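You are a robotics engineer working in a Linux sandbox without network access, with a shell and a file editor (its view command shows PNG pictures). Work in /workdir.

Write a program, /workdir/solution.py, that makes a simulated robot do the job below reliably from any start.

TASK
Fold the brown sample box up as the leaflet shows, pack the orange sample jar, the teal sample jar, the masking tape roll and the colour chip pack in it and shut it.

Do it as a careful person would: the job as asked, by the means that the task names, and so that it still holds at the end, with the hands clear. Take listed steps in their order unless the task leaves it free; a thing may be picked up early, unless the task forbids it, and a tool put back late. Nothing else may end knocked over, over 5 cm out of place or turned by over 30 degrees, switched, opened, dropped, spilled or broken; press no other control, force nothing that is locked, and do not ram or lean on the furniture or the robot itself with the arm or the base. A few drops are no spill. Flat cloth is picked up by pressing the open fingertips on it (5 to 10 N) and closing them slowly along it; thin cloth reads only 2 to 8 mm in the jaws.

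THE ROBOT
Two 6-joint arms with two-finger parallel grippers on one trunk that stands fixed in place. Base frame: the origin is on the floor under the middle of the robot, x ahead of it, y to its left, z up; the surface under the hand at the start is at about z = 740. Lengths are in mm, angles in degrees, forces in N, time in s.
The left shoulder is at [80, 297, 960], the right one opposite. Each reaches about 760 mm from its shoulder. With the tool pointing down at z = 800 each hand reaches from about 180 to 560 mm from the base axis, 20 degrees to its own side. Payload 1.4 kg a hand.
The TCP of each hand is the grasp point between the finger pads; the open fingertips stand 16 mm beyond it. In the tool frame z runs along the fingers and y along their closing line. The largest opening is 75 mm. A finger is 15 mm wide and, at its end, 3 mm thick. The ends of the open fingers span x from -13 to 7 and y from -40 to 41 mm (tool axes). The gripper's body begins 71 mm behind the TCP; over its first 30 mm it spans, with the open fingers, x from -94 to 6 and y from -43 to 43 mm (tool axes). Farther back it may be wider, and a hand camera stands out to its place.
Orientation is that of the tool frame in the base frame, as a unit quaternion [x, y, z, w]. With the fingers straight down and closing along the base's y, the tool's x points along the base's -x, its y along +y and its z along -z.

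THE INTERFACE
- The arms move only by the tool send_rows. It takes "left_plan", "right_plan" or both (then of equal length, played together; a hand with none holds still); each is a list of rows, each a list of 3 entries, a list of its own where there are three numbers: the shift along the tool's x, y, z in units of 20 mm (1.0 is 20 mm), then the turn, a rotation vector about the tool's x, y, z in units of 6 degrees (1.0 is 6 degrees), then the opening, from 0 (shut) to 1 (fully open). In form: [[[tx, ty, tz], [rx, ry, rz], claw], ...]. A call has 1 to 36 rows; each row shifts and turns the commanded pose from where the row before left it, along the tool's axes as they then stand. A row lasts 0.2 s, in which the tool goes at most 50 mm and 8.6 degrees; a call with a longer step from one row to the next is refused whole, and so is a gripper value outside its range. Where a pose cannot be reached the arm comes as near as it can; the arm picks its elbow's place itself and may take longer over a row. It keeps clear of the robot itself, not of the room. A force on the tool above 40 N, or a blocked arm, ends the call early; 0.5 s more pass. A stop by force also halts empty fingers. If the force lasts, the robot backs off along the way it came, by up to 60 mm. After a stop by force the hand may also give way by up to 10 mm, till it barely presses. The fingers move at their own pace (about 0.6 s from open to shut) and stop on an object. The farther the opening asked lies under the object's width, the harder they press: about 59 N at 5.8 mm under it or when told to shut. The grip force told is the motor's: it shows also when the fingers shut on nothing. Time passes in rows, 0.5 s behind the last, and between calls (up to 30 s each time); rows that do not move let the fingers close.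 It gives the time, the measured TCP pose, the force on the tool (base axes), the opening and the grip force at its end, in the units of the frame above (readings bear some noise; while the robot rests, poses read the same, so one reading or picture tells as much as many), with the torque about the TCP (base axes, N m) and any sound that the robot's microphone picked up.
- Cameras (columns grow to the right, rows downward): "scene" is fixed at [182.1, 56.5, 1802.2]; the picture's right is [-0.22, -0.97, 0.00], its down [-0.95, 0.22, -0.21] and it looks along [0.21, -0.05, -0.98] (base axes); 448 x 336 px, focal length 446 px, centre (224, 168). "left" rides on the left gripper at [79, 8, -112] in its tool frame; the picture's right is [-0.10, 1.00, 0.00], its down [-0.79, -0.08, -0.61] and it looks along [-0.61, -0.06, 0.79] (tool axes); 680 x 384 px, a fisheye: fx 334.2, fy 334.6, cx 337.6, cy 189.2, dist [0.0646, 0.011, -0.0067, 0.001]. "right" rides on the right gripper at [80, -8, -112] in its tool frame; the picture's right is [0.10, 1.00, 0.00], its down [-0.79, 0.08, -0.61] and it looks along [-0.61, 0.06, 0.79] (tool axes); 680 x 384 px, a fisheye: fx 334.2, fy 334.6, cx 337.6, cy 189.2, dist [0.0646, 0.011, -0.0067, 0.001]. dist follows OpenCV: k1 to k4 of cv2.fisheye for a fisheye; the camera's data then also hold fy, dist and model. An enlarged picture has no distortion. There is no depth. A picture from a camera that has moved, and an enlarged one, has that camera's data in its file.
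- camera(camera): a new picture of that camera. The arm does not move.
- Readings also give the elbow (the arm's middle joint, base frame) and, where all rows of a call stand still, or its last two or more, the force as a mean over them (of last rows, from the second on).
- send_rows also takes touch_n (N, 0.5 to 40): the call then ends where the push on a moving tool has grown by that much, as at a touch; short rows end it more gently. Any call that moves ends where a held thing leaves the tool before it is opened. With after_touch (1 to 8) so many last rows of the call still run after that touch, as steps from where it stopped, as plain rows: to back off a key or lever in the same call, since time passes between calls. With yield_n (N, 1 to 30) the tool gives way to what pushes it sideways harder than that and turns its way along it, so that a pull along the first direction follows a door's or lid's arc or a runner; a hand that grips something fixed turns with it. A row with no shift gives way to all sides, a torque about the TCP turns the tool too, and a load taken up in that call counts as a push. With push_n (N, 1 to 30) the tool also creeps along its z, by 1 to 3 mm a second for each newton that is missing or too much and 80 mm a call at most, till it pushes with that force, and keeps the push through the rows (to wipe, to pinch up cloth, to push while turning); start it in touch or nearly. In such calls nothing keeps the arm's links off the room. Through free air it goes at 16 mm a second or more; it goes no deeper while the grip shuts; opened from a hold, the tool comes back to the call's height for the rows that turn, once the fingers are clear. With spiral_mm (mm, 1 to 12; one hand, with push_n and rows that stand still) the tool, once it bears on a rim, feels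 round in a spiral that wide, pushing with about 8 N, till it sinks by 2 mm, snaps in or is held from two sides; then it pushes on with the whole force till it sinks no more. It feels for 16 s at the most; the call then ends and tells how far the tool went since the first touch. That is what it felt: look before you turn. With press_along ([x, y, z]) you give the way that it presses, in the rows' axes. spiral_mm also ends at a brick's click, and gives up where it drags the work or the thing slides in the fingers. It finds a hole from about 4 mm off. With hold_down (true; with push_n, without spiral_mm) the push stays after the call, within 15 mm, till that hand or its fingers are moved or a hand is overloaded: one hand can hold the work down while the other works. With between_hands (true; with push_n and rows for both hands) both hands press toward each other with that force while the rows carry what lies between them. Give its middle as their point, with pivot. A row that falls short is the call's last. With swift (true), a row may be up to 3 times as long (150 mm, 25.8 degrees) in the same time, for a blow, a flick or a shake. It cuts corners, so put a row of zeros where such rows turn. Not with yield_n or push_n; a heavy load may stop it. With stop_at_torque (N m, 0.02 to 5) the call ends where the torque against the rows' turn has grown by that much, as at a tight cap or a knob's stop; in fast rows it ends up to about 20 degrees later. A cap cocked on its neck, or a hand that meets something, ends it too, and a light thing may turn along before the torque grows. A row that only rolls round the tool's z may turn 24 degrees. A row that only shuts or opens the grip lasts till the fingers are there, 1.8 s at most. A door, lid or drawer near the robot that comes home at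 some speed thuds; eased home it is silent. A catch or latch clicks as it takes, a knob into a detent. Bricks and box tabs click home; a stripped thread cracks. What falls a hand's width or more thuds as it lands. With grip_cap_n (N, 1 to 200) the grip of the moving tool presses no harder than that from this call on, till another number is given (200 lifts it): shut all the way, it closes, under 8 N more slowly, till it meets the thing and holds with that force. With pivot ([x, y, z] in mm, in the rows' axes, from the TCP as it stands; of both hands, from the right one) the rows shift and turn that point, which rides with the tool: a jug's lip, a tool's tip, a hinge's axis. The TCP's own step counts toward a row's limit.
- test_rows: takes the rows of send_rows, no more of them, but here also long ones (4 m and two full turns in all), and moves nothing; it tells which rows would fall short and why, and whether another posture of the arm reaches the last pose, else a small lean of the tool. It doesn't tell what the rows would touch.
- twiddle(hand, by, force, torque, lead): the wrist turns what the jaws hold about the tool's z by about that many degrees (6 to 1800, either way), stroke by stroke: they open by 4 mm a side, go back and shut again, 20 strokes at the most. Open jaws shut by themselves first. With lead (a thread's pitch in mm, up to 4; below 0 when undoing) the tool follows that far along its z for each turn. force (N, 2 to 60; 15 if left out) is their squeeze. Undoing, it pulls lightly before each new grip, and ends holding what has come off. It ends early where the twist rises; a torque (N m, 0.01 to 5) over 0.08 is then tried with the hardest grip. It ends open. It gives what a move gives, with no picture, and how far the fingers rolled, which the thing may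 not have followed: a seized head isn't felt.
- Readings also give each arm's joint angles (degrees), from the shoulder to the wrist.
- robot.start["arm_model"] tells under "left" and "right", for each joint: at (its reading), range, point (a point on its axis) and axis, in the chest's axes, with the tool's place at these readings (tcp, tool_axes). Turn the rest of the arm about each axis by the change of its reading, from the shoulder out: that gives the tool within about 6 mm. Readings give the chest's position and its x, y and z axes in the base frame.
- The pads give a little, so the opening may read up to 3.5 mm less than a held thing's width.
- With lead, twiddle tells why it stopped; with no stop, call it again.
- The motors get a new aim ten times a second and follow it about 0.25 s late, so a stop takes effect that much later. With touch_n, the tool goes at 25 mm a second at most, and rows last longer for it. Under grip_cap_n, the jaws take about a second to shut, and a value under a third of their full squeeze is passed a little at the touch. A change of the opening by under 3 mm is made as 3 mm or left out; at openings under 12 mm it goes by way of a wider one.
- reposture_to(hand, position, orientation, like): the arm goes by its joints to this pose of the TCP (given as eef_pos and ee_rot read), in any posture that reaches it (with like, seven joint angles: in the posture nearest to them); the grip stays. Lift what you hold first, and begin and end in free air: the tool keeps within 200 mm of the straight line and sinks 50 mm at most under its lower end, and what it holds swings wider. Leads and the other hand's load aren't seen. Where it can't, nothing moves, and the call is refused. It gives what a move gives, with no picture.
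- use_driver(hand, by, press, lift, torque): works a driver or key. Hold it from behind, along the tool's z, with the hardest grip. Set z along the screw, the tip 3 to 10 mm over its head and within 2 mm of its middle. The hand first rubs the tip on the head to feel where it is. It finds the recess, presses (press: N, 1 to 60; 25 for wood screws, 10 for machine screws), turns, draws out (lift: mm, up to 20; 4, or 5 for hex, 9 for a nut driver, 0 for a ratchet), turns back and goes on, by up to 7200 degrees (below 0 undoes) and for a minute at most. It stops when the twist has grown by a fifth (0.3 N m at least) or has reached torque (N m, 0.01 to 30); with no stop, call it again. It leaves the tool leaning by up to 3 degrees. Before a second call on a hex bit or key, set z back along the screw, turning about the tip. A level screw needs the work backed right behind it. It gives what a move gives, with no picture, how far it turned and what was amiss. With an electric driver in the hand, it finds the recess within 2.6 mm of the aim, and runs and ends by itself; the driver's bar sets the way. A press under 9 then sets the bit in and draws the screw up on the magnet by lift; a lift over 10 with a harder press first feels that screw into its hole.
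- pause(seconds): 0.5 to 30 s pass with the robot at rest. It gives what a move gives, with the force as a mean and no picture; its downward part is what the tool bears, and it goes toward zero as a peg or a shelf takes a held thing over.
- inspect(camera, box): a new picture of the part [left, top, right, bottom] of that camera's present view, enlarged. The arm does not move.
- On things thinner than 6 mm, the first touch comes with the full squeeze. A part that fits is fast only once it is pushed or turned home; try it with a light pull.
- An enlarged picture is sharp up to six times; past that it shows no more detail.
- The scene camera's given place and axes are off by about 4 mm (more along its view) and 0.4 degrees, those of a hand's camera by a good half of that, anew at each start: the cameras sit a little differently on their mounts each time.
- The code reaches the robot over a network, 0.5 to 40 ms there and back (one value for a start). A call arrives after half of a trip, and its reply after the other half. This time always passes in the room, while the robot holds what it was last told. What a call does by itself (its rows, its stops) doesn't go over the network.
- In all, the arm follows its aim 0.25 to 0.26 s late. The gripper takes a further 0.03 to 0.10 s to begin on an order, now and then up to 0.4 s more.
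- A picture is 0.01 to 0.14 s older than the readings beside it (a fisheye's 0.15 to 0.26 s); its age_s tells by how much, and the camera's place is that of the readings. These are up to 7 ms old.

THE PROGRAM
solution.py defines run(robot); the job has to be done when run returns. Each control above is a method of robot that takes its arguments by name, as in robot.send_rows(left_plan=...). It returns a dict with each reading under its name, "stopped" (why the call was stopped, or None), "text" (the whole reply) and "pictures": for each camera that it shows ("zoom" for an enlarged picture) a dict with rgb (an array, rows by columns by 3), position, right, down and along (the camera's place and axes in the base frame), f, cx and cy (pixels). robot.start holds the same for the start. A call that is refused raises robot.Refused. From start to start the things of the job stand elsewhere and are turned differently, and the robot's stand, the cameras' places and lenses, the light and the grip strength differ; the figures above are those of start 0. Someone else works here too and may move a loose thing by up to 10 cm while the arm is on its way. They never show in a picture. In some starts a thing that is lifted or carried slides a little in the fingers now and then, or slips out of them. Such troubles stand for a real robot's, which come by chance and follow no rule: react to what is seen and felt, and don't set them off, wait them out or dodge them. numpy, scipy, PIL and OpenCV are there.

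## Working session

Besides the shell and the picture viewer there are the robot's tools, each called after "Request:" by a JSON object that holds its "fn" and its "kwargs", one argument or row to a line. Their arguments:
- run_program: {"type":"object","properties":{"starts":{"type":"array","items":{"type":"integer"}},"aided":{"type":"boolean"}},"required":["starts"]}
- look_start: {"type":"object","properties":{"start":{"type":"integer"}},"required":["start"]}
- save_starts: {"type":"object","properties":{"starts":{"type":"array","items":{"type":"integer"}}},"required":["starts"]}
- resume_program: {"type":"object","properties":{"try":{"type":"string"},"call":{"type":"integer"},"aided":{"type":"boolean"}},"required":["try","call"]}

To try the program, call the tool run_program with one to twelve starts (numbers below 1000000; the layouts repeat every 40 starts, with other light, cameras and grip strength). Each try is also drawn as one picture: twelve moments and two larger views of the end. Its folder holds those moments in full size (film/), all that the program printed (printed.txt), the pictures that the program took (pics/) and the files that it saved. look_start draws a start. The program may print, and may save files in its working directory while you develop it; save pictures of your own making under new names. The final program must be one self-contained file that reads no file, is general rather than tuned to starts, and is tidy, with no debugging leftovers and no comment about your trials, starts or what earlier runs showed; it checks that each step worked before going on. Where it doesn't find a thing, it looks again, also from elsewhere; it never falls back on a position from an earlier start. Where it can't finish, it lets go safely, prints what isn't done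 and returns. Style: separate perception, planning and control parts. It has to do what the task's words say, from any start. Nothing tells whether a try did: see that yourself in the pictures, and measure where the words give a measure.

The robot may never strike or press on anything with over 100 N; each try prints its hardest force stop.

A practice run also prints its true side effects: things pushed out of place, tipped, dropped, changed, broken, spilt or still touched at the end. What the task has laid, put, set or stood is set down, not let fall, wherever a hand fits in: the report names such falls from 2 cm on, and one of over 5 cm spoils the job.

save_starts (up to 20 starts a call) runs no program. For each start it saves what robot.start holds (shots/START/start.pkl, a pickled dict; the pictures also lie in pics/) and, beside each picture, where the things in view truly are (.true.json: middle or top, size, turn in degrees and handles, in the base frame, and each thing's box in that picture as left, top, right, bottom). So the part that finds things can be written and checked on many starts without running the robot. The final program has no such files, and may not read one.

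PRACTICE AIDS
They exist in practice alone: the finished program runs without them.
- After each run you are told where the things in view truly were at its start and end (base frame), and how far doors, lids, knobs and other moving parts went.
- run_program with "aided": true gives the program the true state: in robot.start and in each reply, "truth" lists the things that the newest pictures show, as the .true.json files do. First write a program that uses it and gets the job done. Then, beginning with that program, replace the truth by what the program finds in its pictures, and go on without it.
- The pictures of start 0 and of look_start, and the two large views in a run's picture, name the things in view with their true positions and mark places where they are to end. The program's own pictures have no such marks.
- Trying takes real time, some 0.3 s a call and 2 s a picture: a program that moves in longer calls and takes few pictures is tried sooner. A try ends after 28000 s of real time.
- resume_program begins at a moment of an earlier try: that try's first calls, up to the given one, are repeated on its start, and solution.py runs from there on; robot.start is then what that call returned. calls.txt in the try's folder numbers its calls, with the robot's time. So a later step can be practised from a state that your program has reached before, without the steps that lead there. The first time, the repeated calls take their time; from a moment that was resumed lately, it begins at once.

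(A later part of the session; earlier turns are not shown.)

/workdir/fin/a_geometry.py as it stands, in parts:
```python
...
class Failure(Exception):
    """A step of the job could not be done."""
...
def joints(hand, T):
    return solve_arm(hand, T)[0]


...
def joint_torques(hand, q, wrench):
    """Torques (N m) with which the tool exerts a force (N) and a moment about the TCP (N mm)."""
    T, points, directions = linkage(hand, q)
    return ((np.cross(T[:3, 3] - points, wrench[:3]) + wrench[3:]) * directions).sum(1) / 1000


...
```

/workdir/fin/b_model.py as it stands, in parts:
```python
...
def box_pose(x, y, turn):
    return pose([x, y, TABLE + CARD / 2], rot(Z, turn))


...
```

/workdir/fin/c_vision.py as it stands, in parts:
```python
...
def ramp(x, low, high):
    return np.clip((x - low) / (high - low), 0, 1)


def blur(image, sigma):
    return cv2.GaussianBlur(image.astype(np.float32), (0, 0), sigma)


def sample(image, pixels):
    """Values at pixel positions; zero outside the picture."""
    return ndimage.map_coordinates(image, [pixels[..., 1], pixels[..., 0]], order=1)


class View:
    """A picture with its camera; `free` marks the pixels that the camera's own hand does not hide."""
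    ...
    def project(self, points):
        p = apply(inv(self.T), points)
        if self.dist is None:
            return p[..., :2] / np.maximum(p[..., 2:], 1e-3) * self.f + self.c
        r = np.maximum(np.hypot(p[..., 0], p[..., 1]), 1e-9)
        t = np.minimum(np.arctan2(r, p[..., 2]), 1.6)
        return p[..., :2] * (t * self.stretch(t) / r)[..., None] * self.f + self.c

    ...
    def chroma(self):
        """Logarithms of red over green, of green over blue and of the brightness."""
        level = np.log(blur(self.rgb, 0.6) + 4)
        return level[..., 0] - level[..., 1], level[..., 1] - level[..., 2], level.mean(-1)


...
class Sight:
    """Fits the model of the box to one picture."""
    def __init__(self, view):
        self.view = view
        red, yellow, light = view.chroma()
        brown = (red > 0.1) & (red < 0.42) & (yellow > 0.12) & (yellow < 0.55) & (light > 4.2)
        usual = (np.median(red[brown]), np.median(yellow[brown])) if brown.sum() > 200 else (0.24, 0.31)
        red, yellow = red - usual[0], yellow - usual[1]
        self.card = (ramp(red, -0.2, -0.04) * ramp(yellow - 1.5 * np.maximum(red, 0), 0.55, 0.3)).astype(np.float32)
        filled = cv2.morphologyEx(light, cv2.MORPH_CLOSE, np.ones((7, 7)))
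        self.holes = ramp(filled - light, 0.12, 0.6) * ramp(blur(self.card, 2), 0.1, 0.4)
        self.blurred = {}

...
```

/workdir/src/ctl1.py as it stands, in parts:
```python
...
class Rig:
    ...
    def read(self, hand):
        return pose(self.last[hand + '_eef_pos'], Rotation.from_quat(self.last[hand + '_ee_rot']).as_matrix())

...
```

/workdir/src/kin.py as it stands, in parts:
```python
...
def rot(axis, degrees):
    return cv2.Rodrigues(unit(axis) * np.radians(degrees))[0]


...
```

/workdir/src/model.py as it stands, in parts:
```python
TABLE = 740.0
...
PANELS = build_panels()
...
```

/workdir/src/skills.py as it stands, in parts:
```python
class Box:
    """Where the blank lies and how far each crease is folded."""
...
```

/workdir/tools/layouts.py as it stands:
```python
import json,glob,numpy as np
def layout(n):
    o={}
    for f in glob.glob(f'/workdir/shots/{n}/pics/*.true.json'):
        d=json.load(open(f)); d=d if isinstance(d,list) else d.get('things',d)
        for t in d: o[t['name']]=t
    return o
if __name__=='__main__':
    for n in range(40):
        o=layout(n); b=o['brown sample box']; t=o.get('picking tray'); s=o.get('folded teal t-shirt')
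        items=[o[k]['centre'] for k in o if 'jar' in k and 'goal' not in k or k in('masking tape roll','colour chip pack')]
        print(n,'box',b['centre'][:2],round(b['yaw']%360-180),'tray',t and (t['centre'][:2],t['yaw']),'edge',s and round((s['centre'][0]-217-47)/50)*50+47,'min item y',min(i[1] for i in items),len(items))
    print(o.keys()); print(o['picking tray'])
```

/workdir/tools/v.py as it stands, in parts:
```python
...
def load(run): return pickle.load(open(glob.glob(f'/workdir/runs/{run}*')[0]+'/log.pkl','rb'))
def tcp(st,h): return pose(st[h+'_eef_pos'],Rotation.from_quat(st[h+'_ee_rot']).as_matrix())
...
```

View /workdir/tmp/a.png

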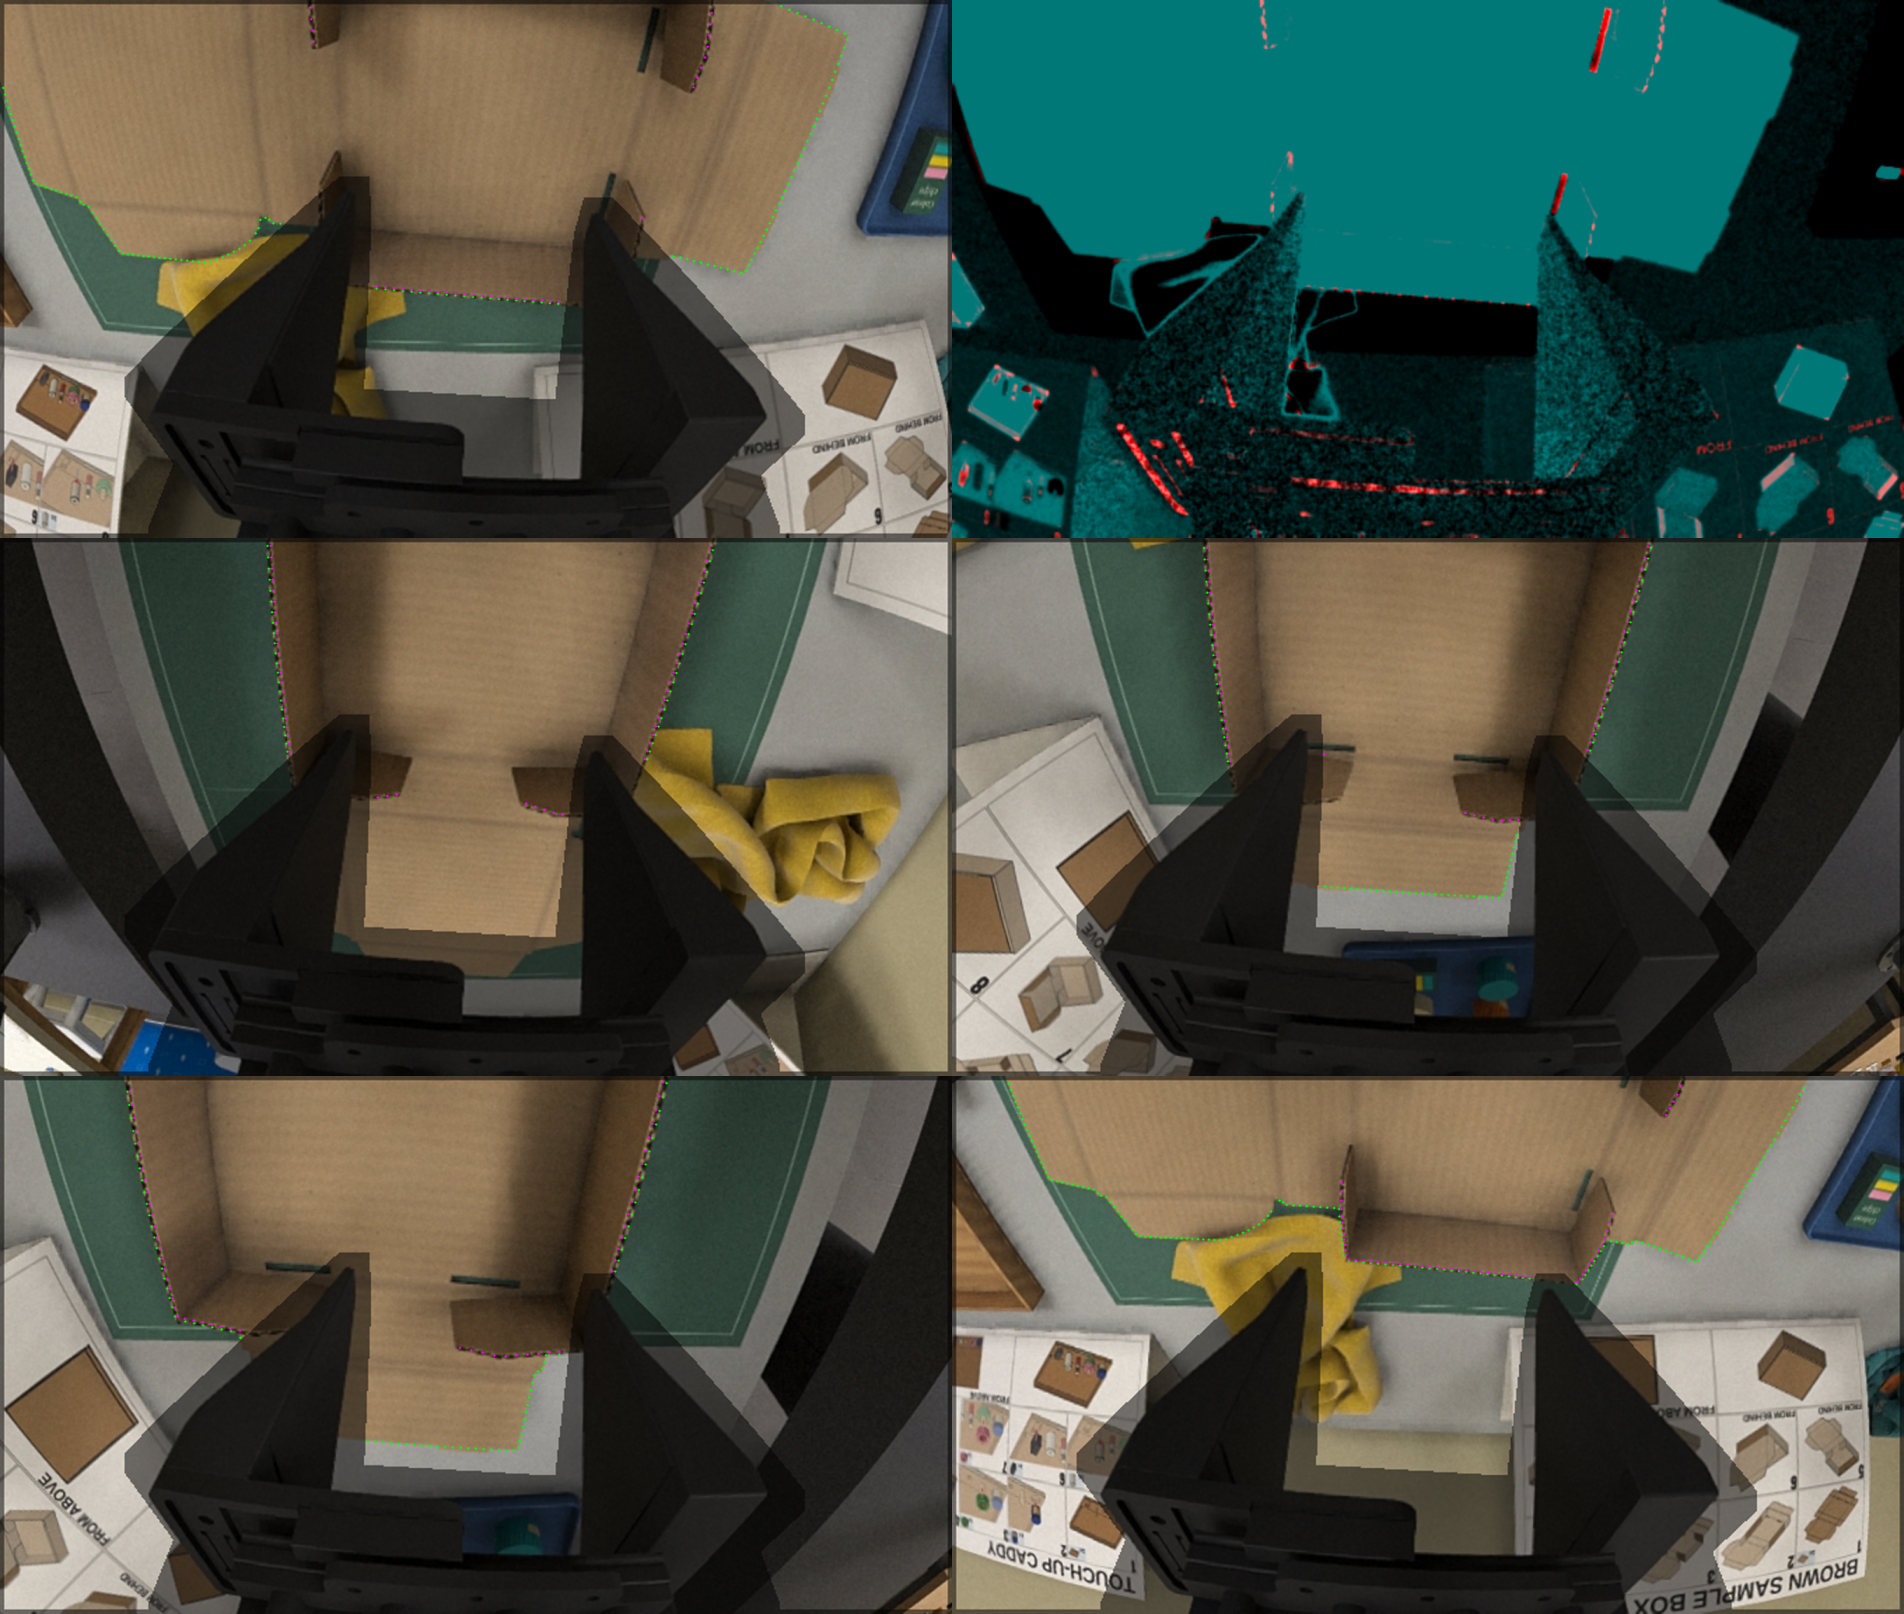

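```bash
cd /workdir
cat runs/*/printed.txt | grep '!!' | sed 's/^ *!! *[0-9]* //; s/[0-9.]\+/N/g' | cut -c1-230 | sort | uniq -c | sort -rn | head -30; grep -h 'short\|reach' runs/0[1-5]*/printed.txt | cut -c1-300 | sort -u | head -8
```

```text
     18 right hand out of reach, approached as far as the arm can: row N (row N: joint N at its end (N is at the shoulder); short by N mm and N degrees)
     14 stops so far: N, the hardest at N N
     12 right hand out of reach, approached as far as the arm can: row N (row N: the arm would meet the robot's body; short by N mm and N degrees)
      3 stopped in row N (right hand): the held thing left the tool; the commanded pose is now the measured one
      3 stopped in row N (left hand): the held thing left the tool; the commanded pose is now the measured one
      3 right hand out of reach, approached as far as the arm can: row N (row N: the arm can't take that pose from this posture; short by N mm and N degrees)
      2 the left forearm leant on something, up to N N
      2 stopped in row N (right hand): the force on the tool passed its limit at N N (the readings are from after the stop); the commanded pose is now the measured one
      2 right hand out of reach, approached as far as the arm can: row N (row N: the arm would meet the other arm; short by N mm and N degrees)
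      2 right hand out of reach, approached as far as the arm can: row N (row N: joint N, N at its end (N is at the shoulder); short by N mm and N degrees)
      1 stopped in row N (right hand): the arm was blocked (hand on something outside); the commanded pose is now the measured one
      1 stopped in row N (right hand): the arm was blocked (arm near the robot's body); the commanded pose is now the measured one
      1 stopped in row N (left hand): the force on the tool passed its limit at N N (the readings are from after the stop); the commanded pose is now the measured one
      1 heard: click, click
    raise Failure(f'the {self.name} arm cannot reach {step.T[:3, 3].round()} {q.round()}')
   !! 107 right hand out of reach, approached as far as the arm can: row 8 (row 8: the arm would meet the robot's body; short by 5.0 mm and 4.0 degrees)
   !! 109 right hand out of reach, approached as far as the arm can: row 1 (row 1: the arm would meet the robot's body; short by 33.0 mm and 3.0 degrees)
   !! 110 right hand out of reach, approached as far as the arm can: row 1 (row 1: the arm would meet the robot's body; short by 33.0 mm and 1.0 degrees)
   !! 111 right hand out of reach, approached as far as the arm can: row 1 (row 1: the arm would meet the robot's body; short by 41.0 mm and 1.0 degrees)
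   !! 114 right hand out of reach, approached as far as the arm can: row 7 (row 7: joint 6 at its end (1 is at the shoulder); short by 5.0 mm and 1.0 degrees)
   !! 115 right hand out of reach, approached as far as the arm can: row 1 (row 1: joint 6 at its end (1 is at the shoulder); short by 14.0 mm and 6.0 degrees)
   !! 116 right hand out of reach, approached as far as the arm can: row 1 (row 1: joint 6 at its end (1 is at the shoulder); short by 11.0 mm and 7.0 degrees)
```

```bash
cd /workdir && cat > tools/t2.py <<'EOF'
exec(open('/workdir/tools/v.py').read())
for h,runs in (('right',('054','044','028')),('left',('047','055','041'))):
  rows=[]
  for run in runs:
    for r in load(run):
        if r['control']!='send_rows' or r['stopped'] or 'reach' in r['text']: continue
        rows.append(r)
  D=[];Tq=[]
  for r,nx in zip(rows,rows[1:]):
    a=nx['arms'][h]
    if nx['n']-r['n']>3 or nx['n']<r['n']: continue
    q=joints(h,tcp(r,h)); D.append(joints(h,a['aim'])-q); Tq.append(joint_torques(h,q,np.r_[r[h+'_ft_force'],np.array(r[h+'_torque'])*1000]))
  D=np.array(D);Tq=np.degrees(Tq)
  for j in range(6):
    A=np.c_[Tq[:,j],np.ones(len(D))]; ok=np.ones(len(D),bool)
    for _ in range(3):
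        c=np.linalg.lstsq(A[ok],D[ok,j],rcond=None)[0]; e=D[:,j]-A@c; ok=abs(e)<3*e[ok].std()
    print(h,j,len(D),'K %.1f off %.2f'%(-1/c[0],c[1]),'resid %.2f of %.2f'%(e[ok].std(),D[:,j].std()),(~ok).sum())
EOF
python3 tools/t2.py
```

```text
right 0 366 K 152.9 off 0.00 resid 0.31 of 0.34 2
right 1 366 K 76.8 off -0.02 resid 1.36 of 2.12 2
right 2 366 K 92.1 off -0.11 resid 0.66 of 1.15 6
right 3 366 K 656.9 off -0.39 resid 1.27 of 1.96 12
right 4 366 K 14.2 off -0.25 resid 0.91 of 1.68 1
right 5 366 K 16.0 off -0.05 resid 0.78 of 0.99 3
left 0 117 K 92.1 off 0.15 resid 0.24 of 0.44 1
left 1 117 K 75.0 off 0.13 resid 0.67 of 1.97 2
left 2 117 K 79.0 off -0.09 resid 0.33 of 1.00 3
left 3 117 K 63.7 off 0.04 resid 1.19 of 1.70 5
left 4 117 K 17.1 off 0.14 resid 1.03 of 1.52 0
left 5 117 K 15.0 off 0.05 resid 0.40 of 0.68 2
```

```bash
cd /workdir && df -h . | tail -1; du -sh runs; python3 - <<'EOF'
import re
s=open('fin/c_vision.py').read()
s=s.replace("ramp(blur(self.card, 2), 0.1, 0.4)","ramp(blur(self.card, 0.8), 0.3, 0.6)")
s+='''

GRID = 5.0
MAP_X, MAP_Y = np.arange(50, 900, GRID), np.arange(-800, 600, GRID)


def top_map(view, image, z=TABLE):
    """An image of a view laid out on a level plane, rows along x and columns along y."""
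    points = np.stack(np.broadcast_arrays(MAP_X[:, None], MAP_Y, z), -1)
    return sample(image * view.free, view.project(points))


def find_blank(view):
    """The flat blank's likeliest places in a picture of the whole table, best first."""
    card = 2 * top_map(view, Sight(view).card).astype(np.float32) - 0.7
    found = []
    for turn in range(-70, 71, 2):
        shape = np.zeros((161, 161), np.uint8)
        for panel in PANELS.values():
            corners = np.array(panel[3]) @ rot(Z, turn)[:2, :2].T / GRID + 80
            cv2.fillConvexPoly(shape, np.round(corners[:, ::-1] * 16).astype(np.int32), 1, shift=4)
        template = 3.0 * shape - 2.0 * cv2.dilate(shape, np.ones((9, 9)))
        merit = cv2.filter2D(card, -1, template, borderType=cv2.BORDER_CONSTANT)
        i, j = np.unravel_index(merit.argmax(), merit.shape)
        found.append((merit[i, j] / shape.sum(), MAP_X[i], MAP_Y[j], turn))
    return [Box(box_pose(*entry[1:])) for entry in sorted(found, reverse=True)]


def find_table_edge(views):
    """How far ahead the table begins, from the near edge of the green mat on it."""
    green = 0
    for view in views:
        red, yellow, light = view.chroma()
        green = np.maximum(green, top_map(view, (red < -0.22) & (yellow > 0.08) & (yellow < 0.5) & (light > 3.3)))
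    rows = np.flatnonzero((green > 0.5).sum(1) * GRID > 70)
    if len(rows) * GRID < 150:
        raise Failure('the mat was not found')
    return MAP_X[rows[0]] - 30
'''
open('fin/c_vision.py','w').write(s)
EOF
cat > tools/t3.py <<'EOF'
exec(open('/workdir/tools/v.py').read()); __name__='x'; exec(open('/workdir/tools/layouts.py').read())
for n in range(40):
    st=pickle.load(open(f'/workdir/shots/{n}/start.pkl','rb')); o=layout(n); b=o['brown sample box']; s=o.get('folded teal t-shirt')
    v=View(st['pictures']['scene']); t0=time.time(); B=find_blank(v)[0]
    try: e=find_table_edge([v])
    except Failure: e=None
    print(n,(np.array(B.place)-[*b['centre'][:2],b['yaw']%360-180]).round(),e,s and round((s['centre'][0]-217-47)/50)*50+47,end=' | ' if n%3<2 else '\n')
print(time.time()-t0)
EOF
python3 tools/t3.py
```

```text
/dev/vda        252G  2.4G   79G   3% /
857M	runs
0 [12.  0.  1.] 215.0 197 | 1 [ 1. 14. -1.] 200.0 197 | 2 [ 1.  3. -0.] 300.0 297
3 [14. 14. -1.] 155.0 None | 4 [7. 3. 0.] 255.0 247 | 5 [ 9. -1. -1.] 360.0 347
6 [6. 1. 0.] 205.0 None | 7 [ 5. -4.  0.] 305.0 297 | 8 [-5. -2. -0.] 195.0 197
9 [-12.  -4.   0.] 290.0 297 | 10 [ 1.  1. -1.] 300.0 None | 11 [-12.   1.   1.] 195.0 197
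12 [-8.  3.  1.] 345.0 347 | 13 [-4. -1.  1.] 150.0 None | 14 [  6. -12.  -1.] 345.0 247
15 [4. 4. 1.] 305.0 297 | 16 [12.  7. -1.] 210.0 197 | 17 [ 1. -1.  1.] 150.0 147
18 [-3. 10. -1.] 195.0 None | 19 [3. 3. 1.] 205.0 197 | 20 [-10.  -3.  -1.] 140.0 147
21 [ 4. -3.  1.] 210.0 197 | 22 [-5.  1.  0.] 250.0 247 | 23 [ 4. -7.  0.] 200.0 197
24 [-8. -5. -1.] 290.0 297 | 25 [-12.  -8.   1.] 190.0 197 | 26 [  1. -10.   0.] 260.0 247
27 [  3. -15.   1.] 255.0 247 | 28 [-8.  3.  1.] 145.0 147 | 29 [-2.  4. -1.] 295.0 297
30 [ 2. -5. -1.] 520.0 297 | 31 [ 6. -6.  0.] 210.0 None | 32 [-4.  9.  0.] 210.0 197
33 [-6.  9.  1.] 195.0 197 | 34 [ 8. -6. -1.] 310.0 297 | 35 [0. 9. 0.] 255.0 247
36 [ 5. -2.  0.] 310.0 297 | 37 [-9.  6.  0.] 145.0 None | 38 [-14.  -3.   1.] 240.0 247
39 [ 6.  0. -1.] 255.0 247 | 0.3580653667449951
```

```bash
cd /workdir && ls -la . fin src exp tools && wc -l fin/* src/* && cat b.sh
```

```text
.:
total 100
drwxr-xr-x 12 agent agent  4096 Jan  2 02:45 .
drwxr-xr-x 22 root  root   4096 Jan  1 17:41 ..
drwxr-xr-x  2 agent agent  4096 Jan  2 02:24 __pycache__
-rwxr-xr-x  1 agent agent   156 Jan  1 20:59 b.sh
-rwxr-xr-x  1 agent agent   110 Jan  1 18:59 build.sh
drwxr-xr-x  2 agent agent  4096 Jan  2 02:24 exp
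drwxr-xr-x  2 agent agent  4096 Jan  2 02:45 fin
drwxr-xr-x  2 agent agent  4096 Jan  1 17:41 pics
drwxr-xr-x 63 agent agent  4096 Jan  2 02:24 runs
drwxr-xr-x 42 agent agent  4096 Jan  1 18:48 shots
-rw-r--r--  1 agent agent 31323 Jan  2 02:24 solution.py
drwxr-xr-x  2 agent agent  4096 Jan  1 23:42 src
drwxr-xr-x  3 agent agent  4096 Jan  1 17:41 start0
drwxr-xr-x  2 agent agent  4096 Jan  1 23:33 tmp
drwxr-xr-x  2 agent agent  4096 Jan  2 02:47 tools

exp:
total 248
drwxr-xr-x  2 agent agent  4096 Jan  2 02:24 .
drwxr-xr-x 12 agent agent  4096 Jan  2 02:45 ..
-rw-r--r--  1 agent agent  1385 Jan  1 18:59 e1.py
-rw-r--r--  1 agent agent   329 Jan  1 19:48 e10.py
-rw-r--r--  1 agent agent   385 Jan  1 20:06 e11.py
-rw-r--r--  1 agent agent   387 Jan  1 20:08 e12.py
-rw-r--r--  1 agent agent   318 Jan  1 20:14 e13.py
-rw-r--r--  1 agent agent   230 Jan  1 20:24 e14.py
-rw-r--r--  1 agent agent   845 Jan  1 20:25 e15.py
-rw-r--r--  1 agent agent  1074 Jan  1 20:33 e16.py
-rw-r--r--  1 agent agent   229 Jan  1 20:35 e17.py
-rw-r--r--  1 agent agent  1382 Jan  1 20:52 e18.py
-rw-r--r--  1 agent agent   519 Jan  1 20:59 e19.py
-rw-r--r--  1 agent agent  1642 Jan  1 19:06 e2.py
-rw-r--r--  1 agent agent   632 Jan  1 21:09 e20.py
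-rw-r--r--  1 agent agent   588 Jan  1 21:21 e21.py
-rw-r--r--  1 agent agent   689 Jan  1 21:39 e22.py
-rw-r--r--  1 agent agent   234 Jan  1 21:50 e23.py
-rw-r--r--  1 agent agent  2556 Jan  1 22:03 e24.py
-rw-r--r--  1 agent agent   765 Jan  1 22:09 e25.py
-rw-r--r--  1 agent agent  1275 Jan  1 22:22 e26.py
-rw-r--r--  1 agent agent  1229 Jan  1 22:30 e27.py
-rw-r--r--  1 agent agent   180 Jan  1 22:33 e28.py
-rw-r--r--  1 agent agent  2268 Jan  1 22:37 e29.py
-rw-r--r--  1 agent agent  2014 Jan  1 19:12 e3.py
-rw-r--r--  1 agent agent   443 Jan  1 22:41 e30.py
-rw-r--r--  1 agent agent   656 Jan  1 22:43 e31.py
-rw-r--r--  1 agent agent   769 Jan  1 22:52 e32.py
-rw-r--r--  1 agent agent   191 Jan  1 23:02 e33.py
-rw-r--r--  1 agent agent  1223 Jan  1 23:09 e34.py
-rw-r--r--  1 agent agent  2162 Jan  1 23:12 e35.py
-rw-r--r--  1 agent agent   952 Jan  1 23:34 e36.py
-rw-r--r--  1 agent agent   928 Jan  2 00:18 e37.py
-rw-r--r--  1 agent agent   620 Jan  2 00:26 e38.py
-rw-r--r--  1 agent agent  1019 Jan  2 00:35 e39.py
-rw-r--r--  1 agent agent  1145 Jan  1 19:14 e4.py
-rw-r--r--  1 agent agent  1114 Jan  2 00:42 e40.py
-rw-r--r--  1 agent agent  1544 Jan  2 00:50 e41.py
-rw-r--r--  1 agent agent  1009 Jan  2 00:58 e42.py
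-rw-r--r--  1 agent agent  1326 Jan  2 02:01 e43.py
-rw-r--r--  1 agent agent  1363 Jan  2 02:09 e44.py
-rw-r--r--  1 agent agent  1487 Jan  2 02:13 e45.py
-rw-r--r--  1 agent agent   699 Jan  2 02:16 e46.py
-rw-r--r--  1 agent agent  1056 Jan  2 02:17 e47.py
-rw-r--r--  1 agent agent   580 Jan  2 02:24 e48.py
-rw-r--r--  1 agent agent  1183 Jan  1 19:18 e5.py
-rw-r--r--  1 agent agent   990 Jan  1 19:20 e6.py
-rw-r--r--  1 agent agent  1395 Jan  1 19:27 e7.py
-rw-r--r--  1 agent agent   769 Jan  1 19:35 e8.py
-rw-r--r--  1 agent agent   563 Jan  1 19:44 e9.py
-rw-r--r--  1 agent agent  2697 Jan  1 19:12 flatfit.py
-rw-r--r--  1 agent agent  1954 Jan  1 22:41 front.py
-rw-r--r--  1 agent agent  1077 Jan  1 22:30 hoist.py
-rw-r--r--  1 agent agent  4487 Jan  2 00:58 lid.py
-rw-r--r--  1 agent agent  1637 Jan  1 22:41 over.py
-rw-r--r--  1 agent agent   842 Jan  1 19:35 pinch.py
-rw-r--r--  1 agent agent 10317 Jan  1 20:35 pinch2.py
-rw-r--r--  1 agent agent   900 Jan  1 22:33 press.py
-rw-r--r--  1 agent agent  2537 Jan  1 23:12 turn.py

fin:
total 36
drwxr-xr-x  2 agent agent  4096 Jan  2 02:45 .
drwxr-xr-x 12 agent agent  4096 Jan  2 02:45 ..
-rw-r--r--  1 agent agent  4995 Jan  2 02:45 a_geometry.py
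-rw-r--r--  1 agent agent  3306 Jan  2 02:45 b_model.py
-rw-r--r--  1 agent agent 14843 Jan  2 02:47 c_vision.py

src:
total 56
drwxr-xr-x  2 agent agent  4096 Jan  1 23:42 .
drwxr-xr-x 12 agent agent  4096 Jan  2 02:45 ..
-rw-r--r--  1 agent agent  2858 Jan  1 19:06 ctl0.py
-rw-r--r--  1 agent agent  6019 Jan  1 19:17 ctl1.py
-rw-r--r--  1 agent agent  7105 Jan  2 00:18 ctl2.py
-rw-r--r--  1 agent agent  3520 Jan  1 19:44 dev.py
-rw-r--r--  1 agent agent  1202 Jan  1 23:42 dev2.py
-rw-r--r--  1 agent agent  3713 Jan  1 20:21 kin.py
-rw-r--r--  1 agent agent  3764 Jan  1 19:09 model.py
-rw-r--r--  1 agent agent 11439 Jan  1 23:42 skills.py

tools:
total 100
drwxr-xr-x  2 agent agent 4096 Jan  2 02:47 .
drwxr-xr-x 12 agent agent 4096 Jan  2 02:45 ..
-rw-r--r--  1 agent agent 1055 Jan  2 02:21 body.py
-rw-r--r--  1 agent agent 1400 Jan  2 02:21 body2.py
-rw-r--r--  1 agent agent 3484 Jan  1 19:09 cal1.py
-rw-r--r--  1 agent agent 2138 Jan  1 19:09 cal2.py
-rw-r--r--  1 agent agent 1608 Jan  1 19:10 cal3.py
-rw-r--r--  1 agent agent  641 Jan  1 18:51 cat.py
-rw-r--r--  1 agent agent 1905 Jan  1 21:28 clear.py
-rw-r--r--  1 agent agent 1447 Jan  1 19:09 dev.py
-rw-r--r--  1 agent agent 1203 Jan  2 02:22 feas.py
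-rw-r--r--  1 agent agent  417 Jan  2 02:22 feas2.py
-rw-r--r--  1 agent agent  623 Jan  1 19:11 kp.py
-rw-r--r--  1 agent agent  898 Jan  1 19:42 kp2.py
-rw-r--r--  1 agent agent  565 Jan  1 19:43 kp3.py
-rw-r--r--  1 agent agent  770 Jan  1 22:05 layouts.py
-rw-r--r--  1 agent agent  956 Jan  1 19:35 reach.py
-rw-r--r--  1 agent agent 1245 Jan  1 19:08 rect.py
-rw-r--r--  1 agent agent  543 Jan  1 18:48 sheet.py
-rw-r--r--  1 agent agent 1047 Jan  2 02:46 t1.py
-rw-r--r--  1 agent agent  890 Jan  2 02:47 t2.py
-rw-r--r--  1 agent agent  563 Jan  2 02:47 t3.py
-rw-r--r--  1 agent agent  366 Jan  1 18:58 tk.py
-rw-r--r--  1 agent agent  852 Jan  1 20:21 tops.py
-rw-r--r--  1 agent agent 1534 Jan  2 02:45 v.py
  159 fin/a_geometry.py
   85 fin/b_model.py
  292 fin/c_vision.py
   70 src/ctl0.py
  133 src/ctl1.py
  167 src/ctl2.py
   61 src/dev.py
   20 src/dev2.py
  115 src/kin.py
   85 src/model.py
  244 src/skills.py
 1431 total
#!/bin/bash
cd /workdir; cat src/kin.py src/model.py src/ctl2.py src/skills.py src/dev.py src/dev2.py "$@" > solution.py; python3 -m py_compile solution.py
```

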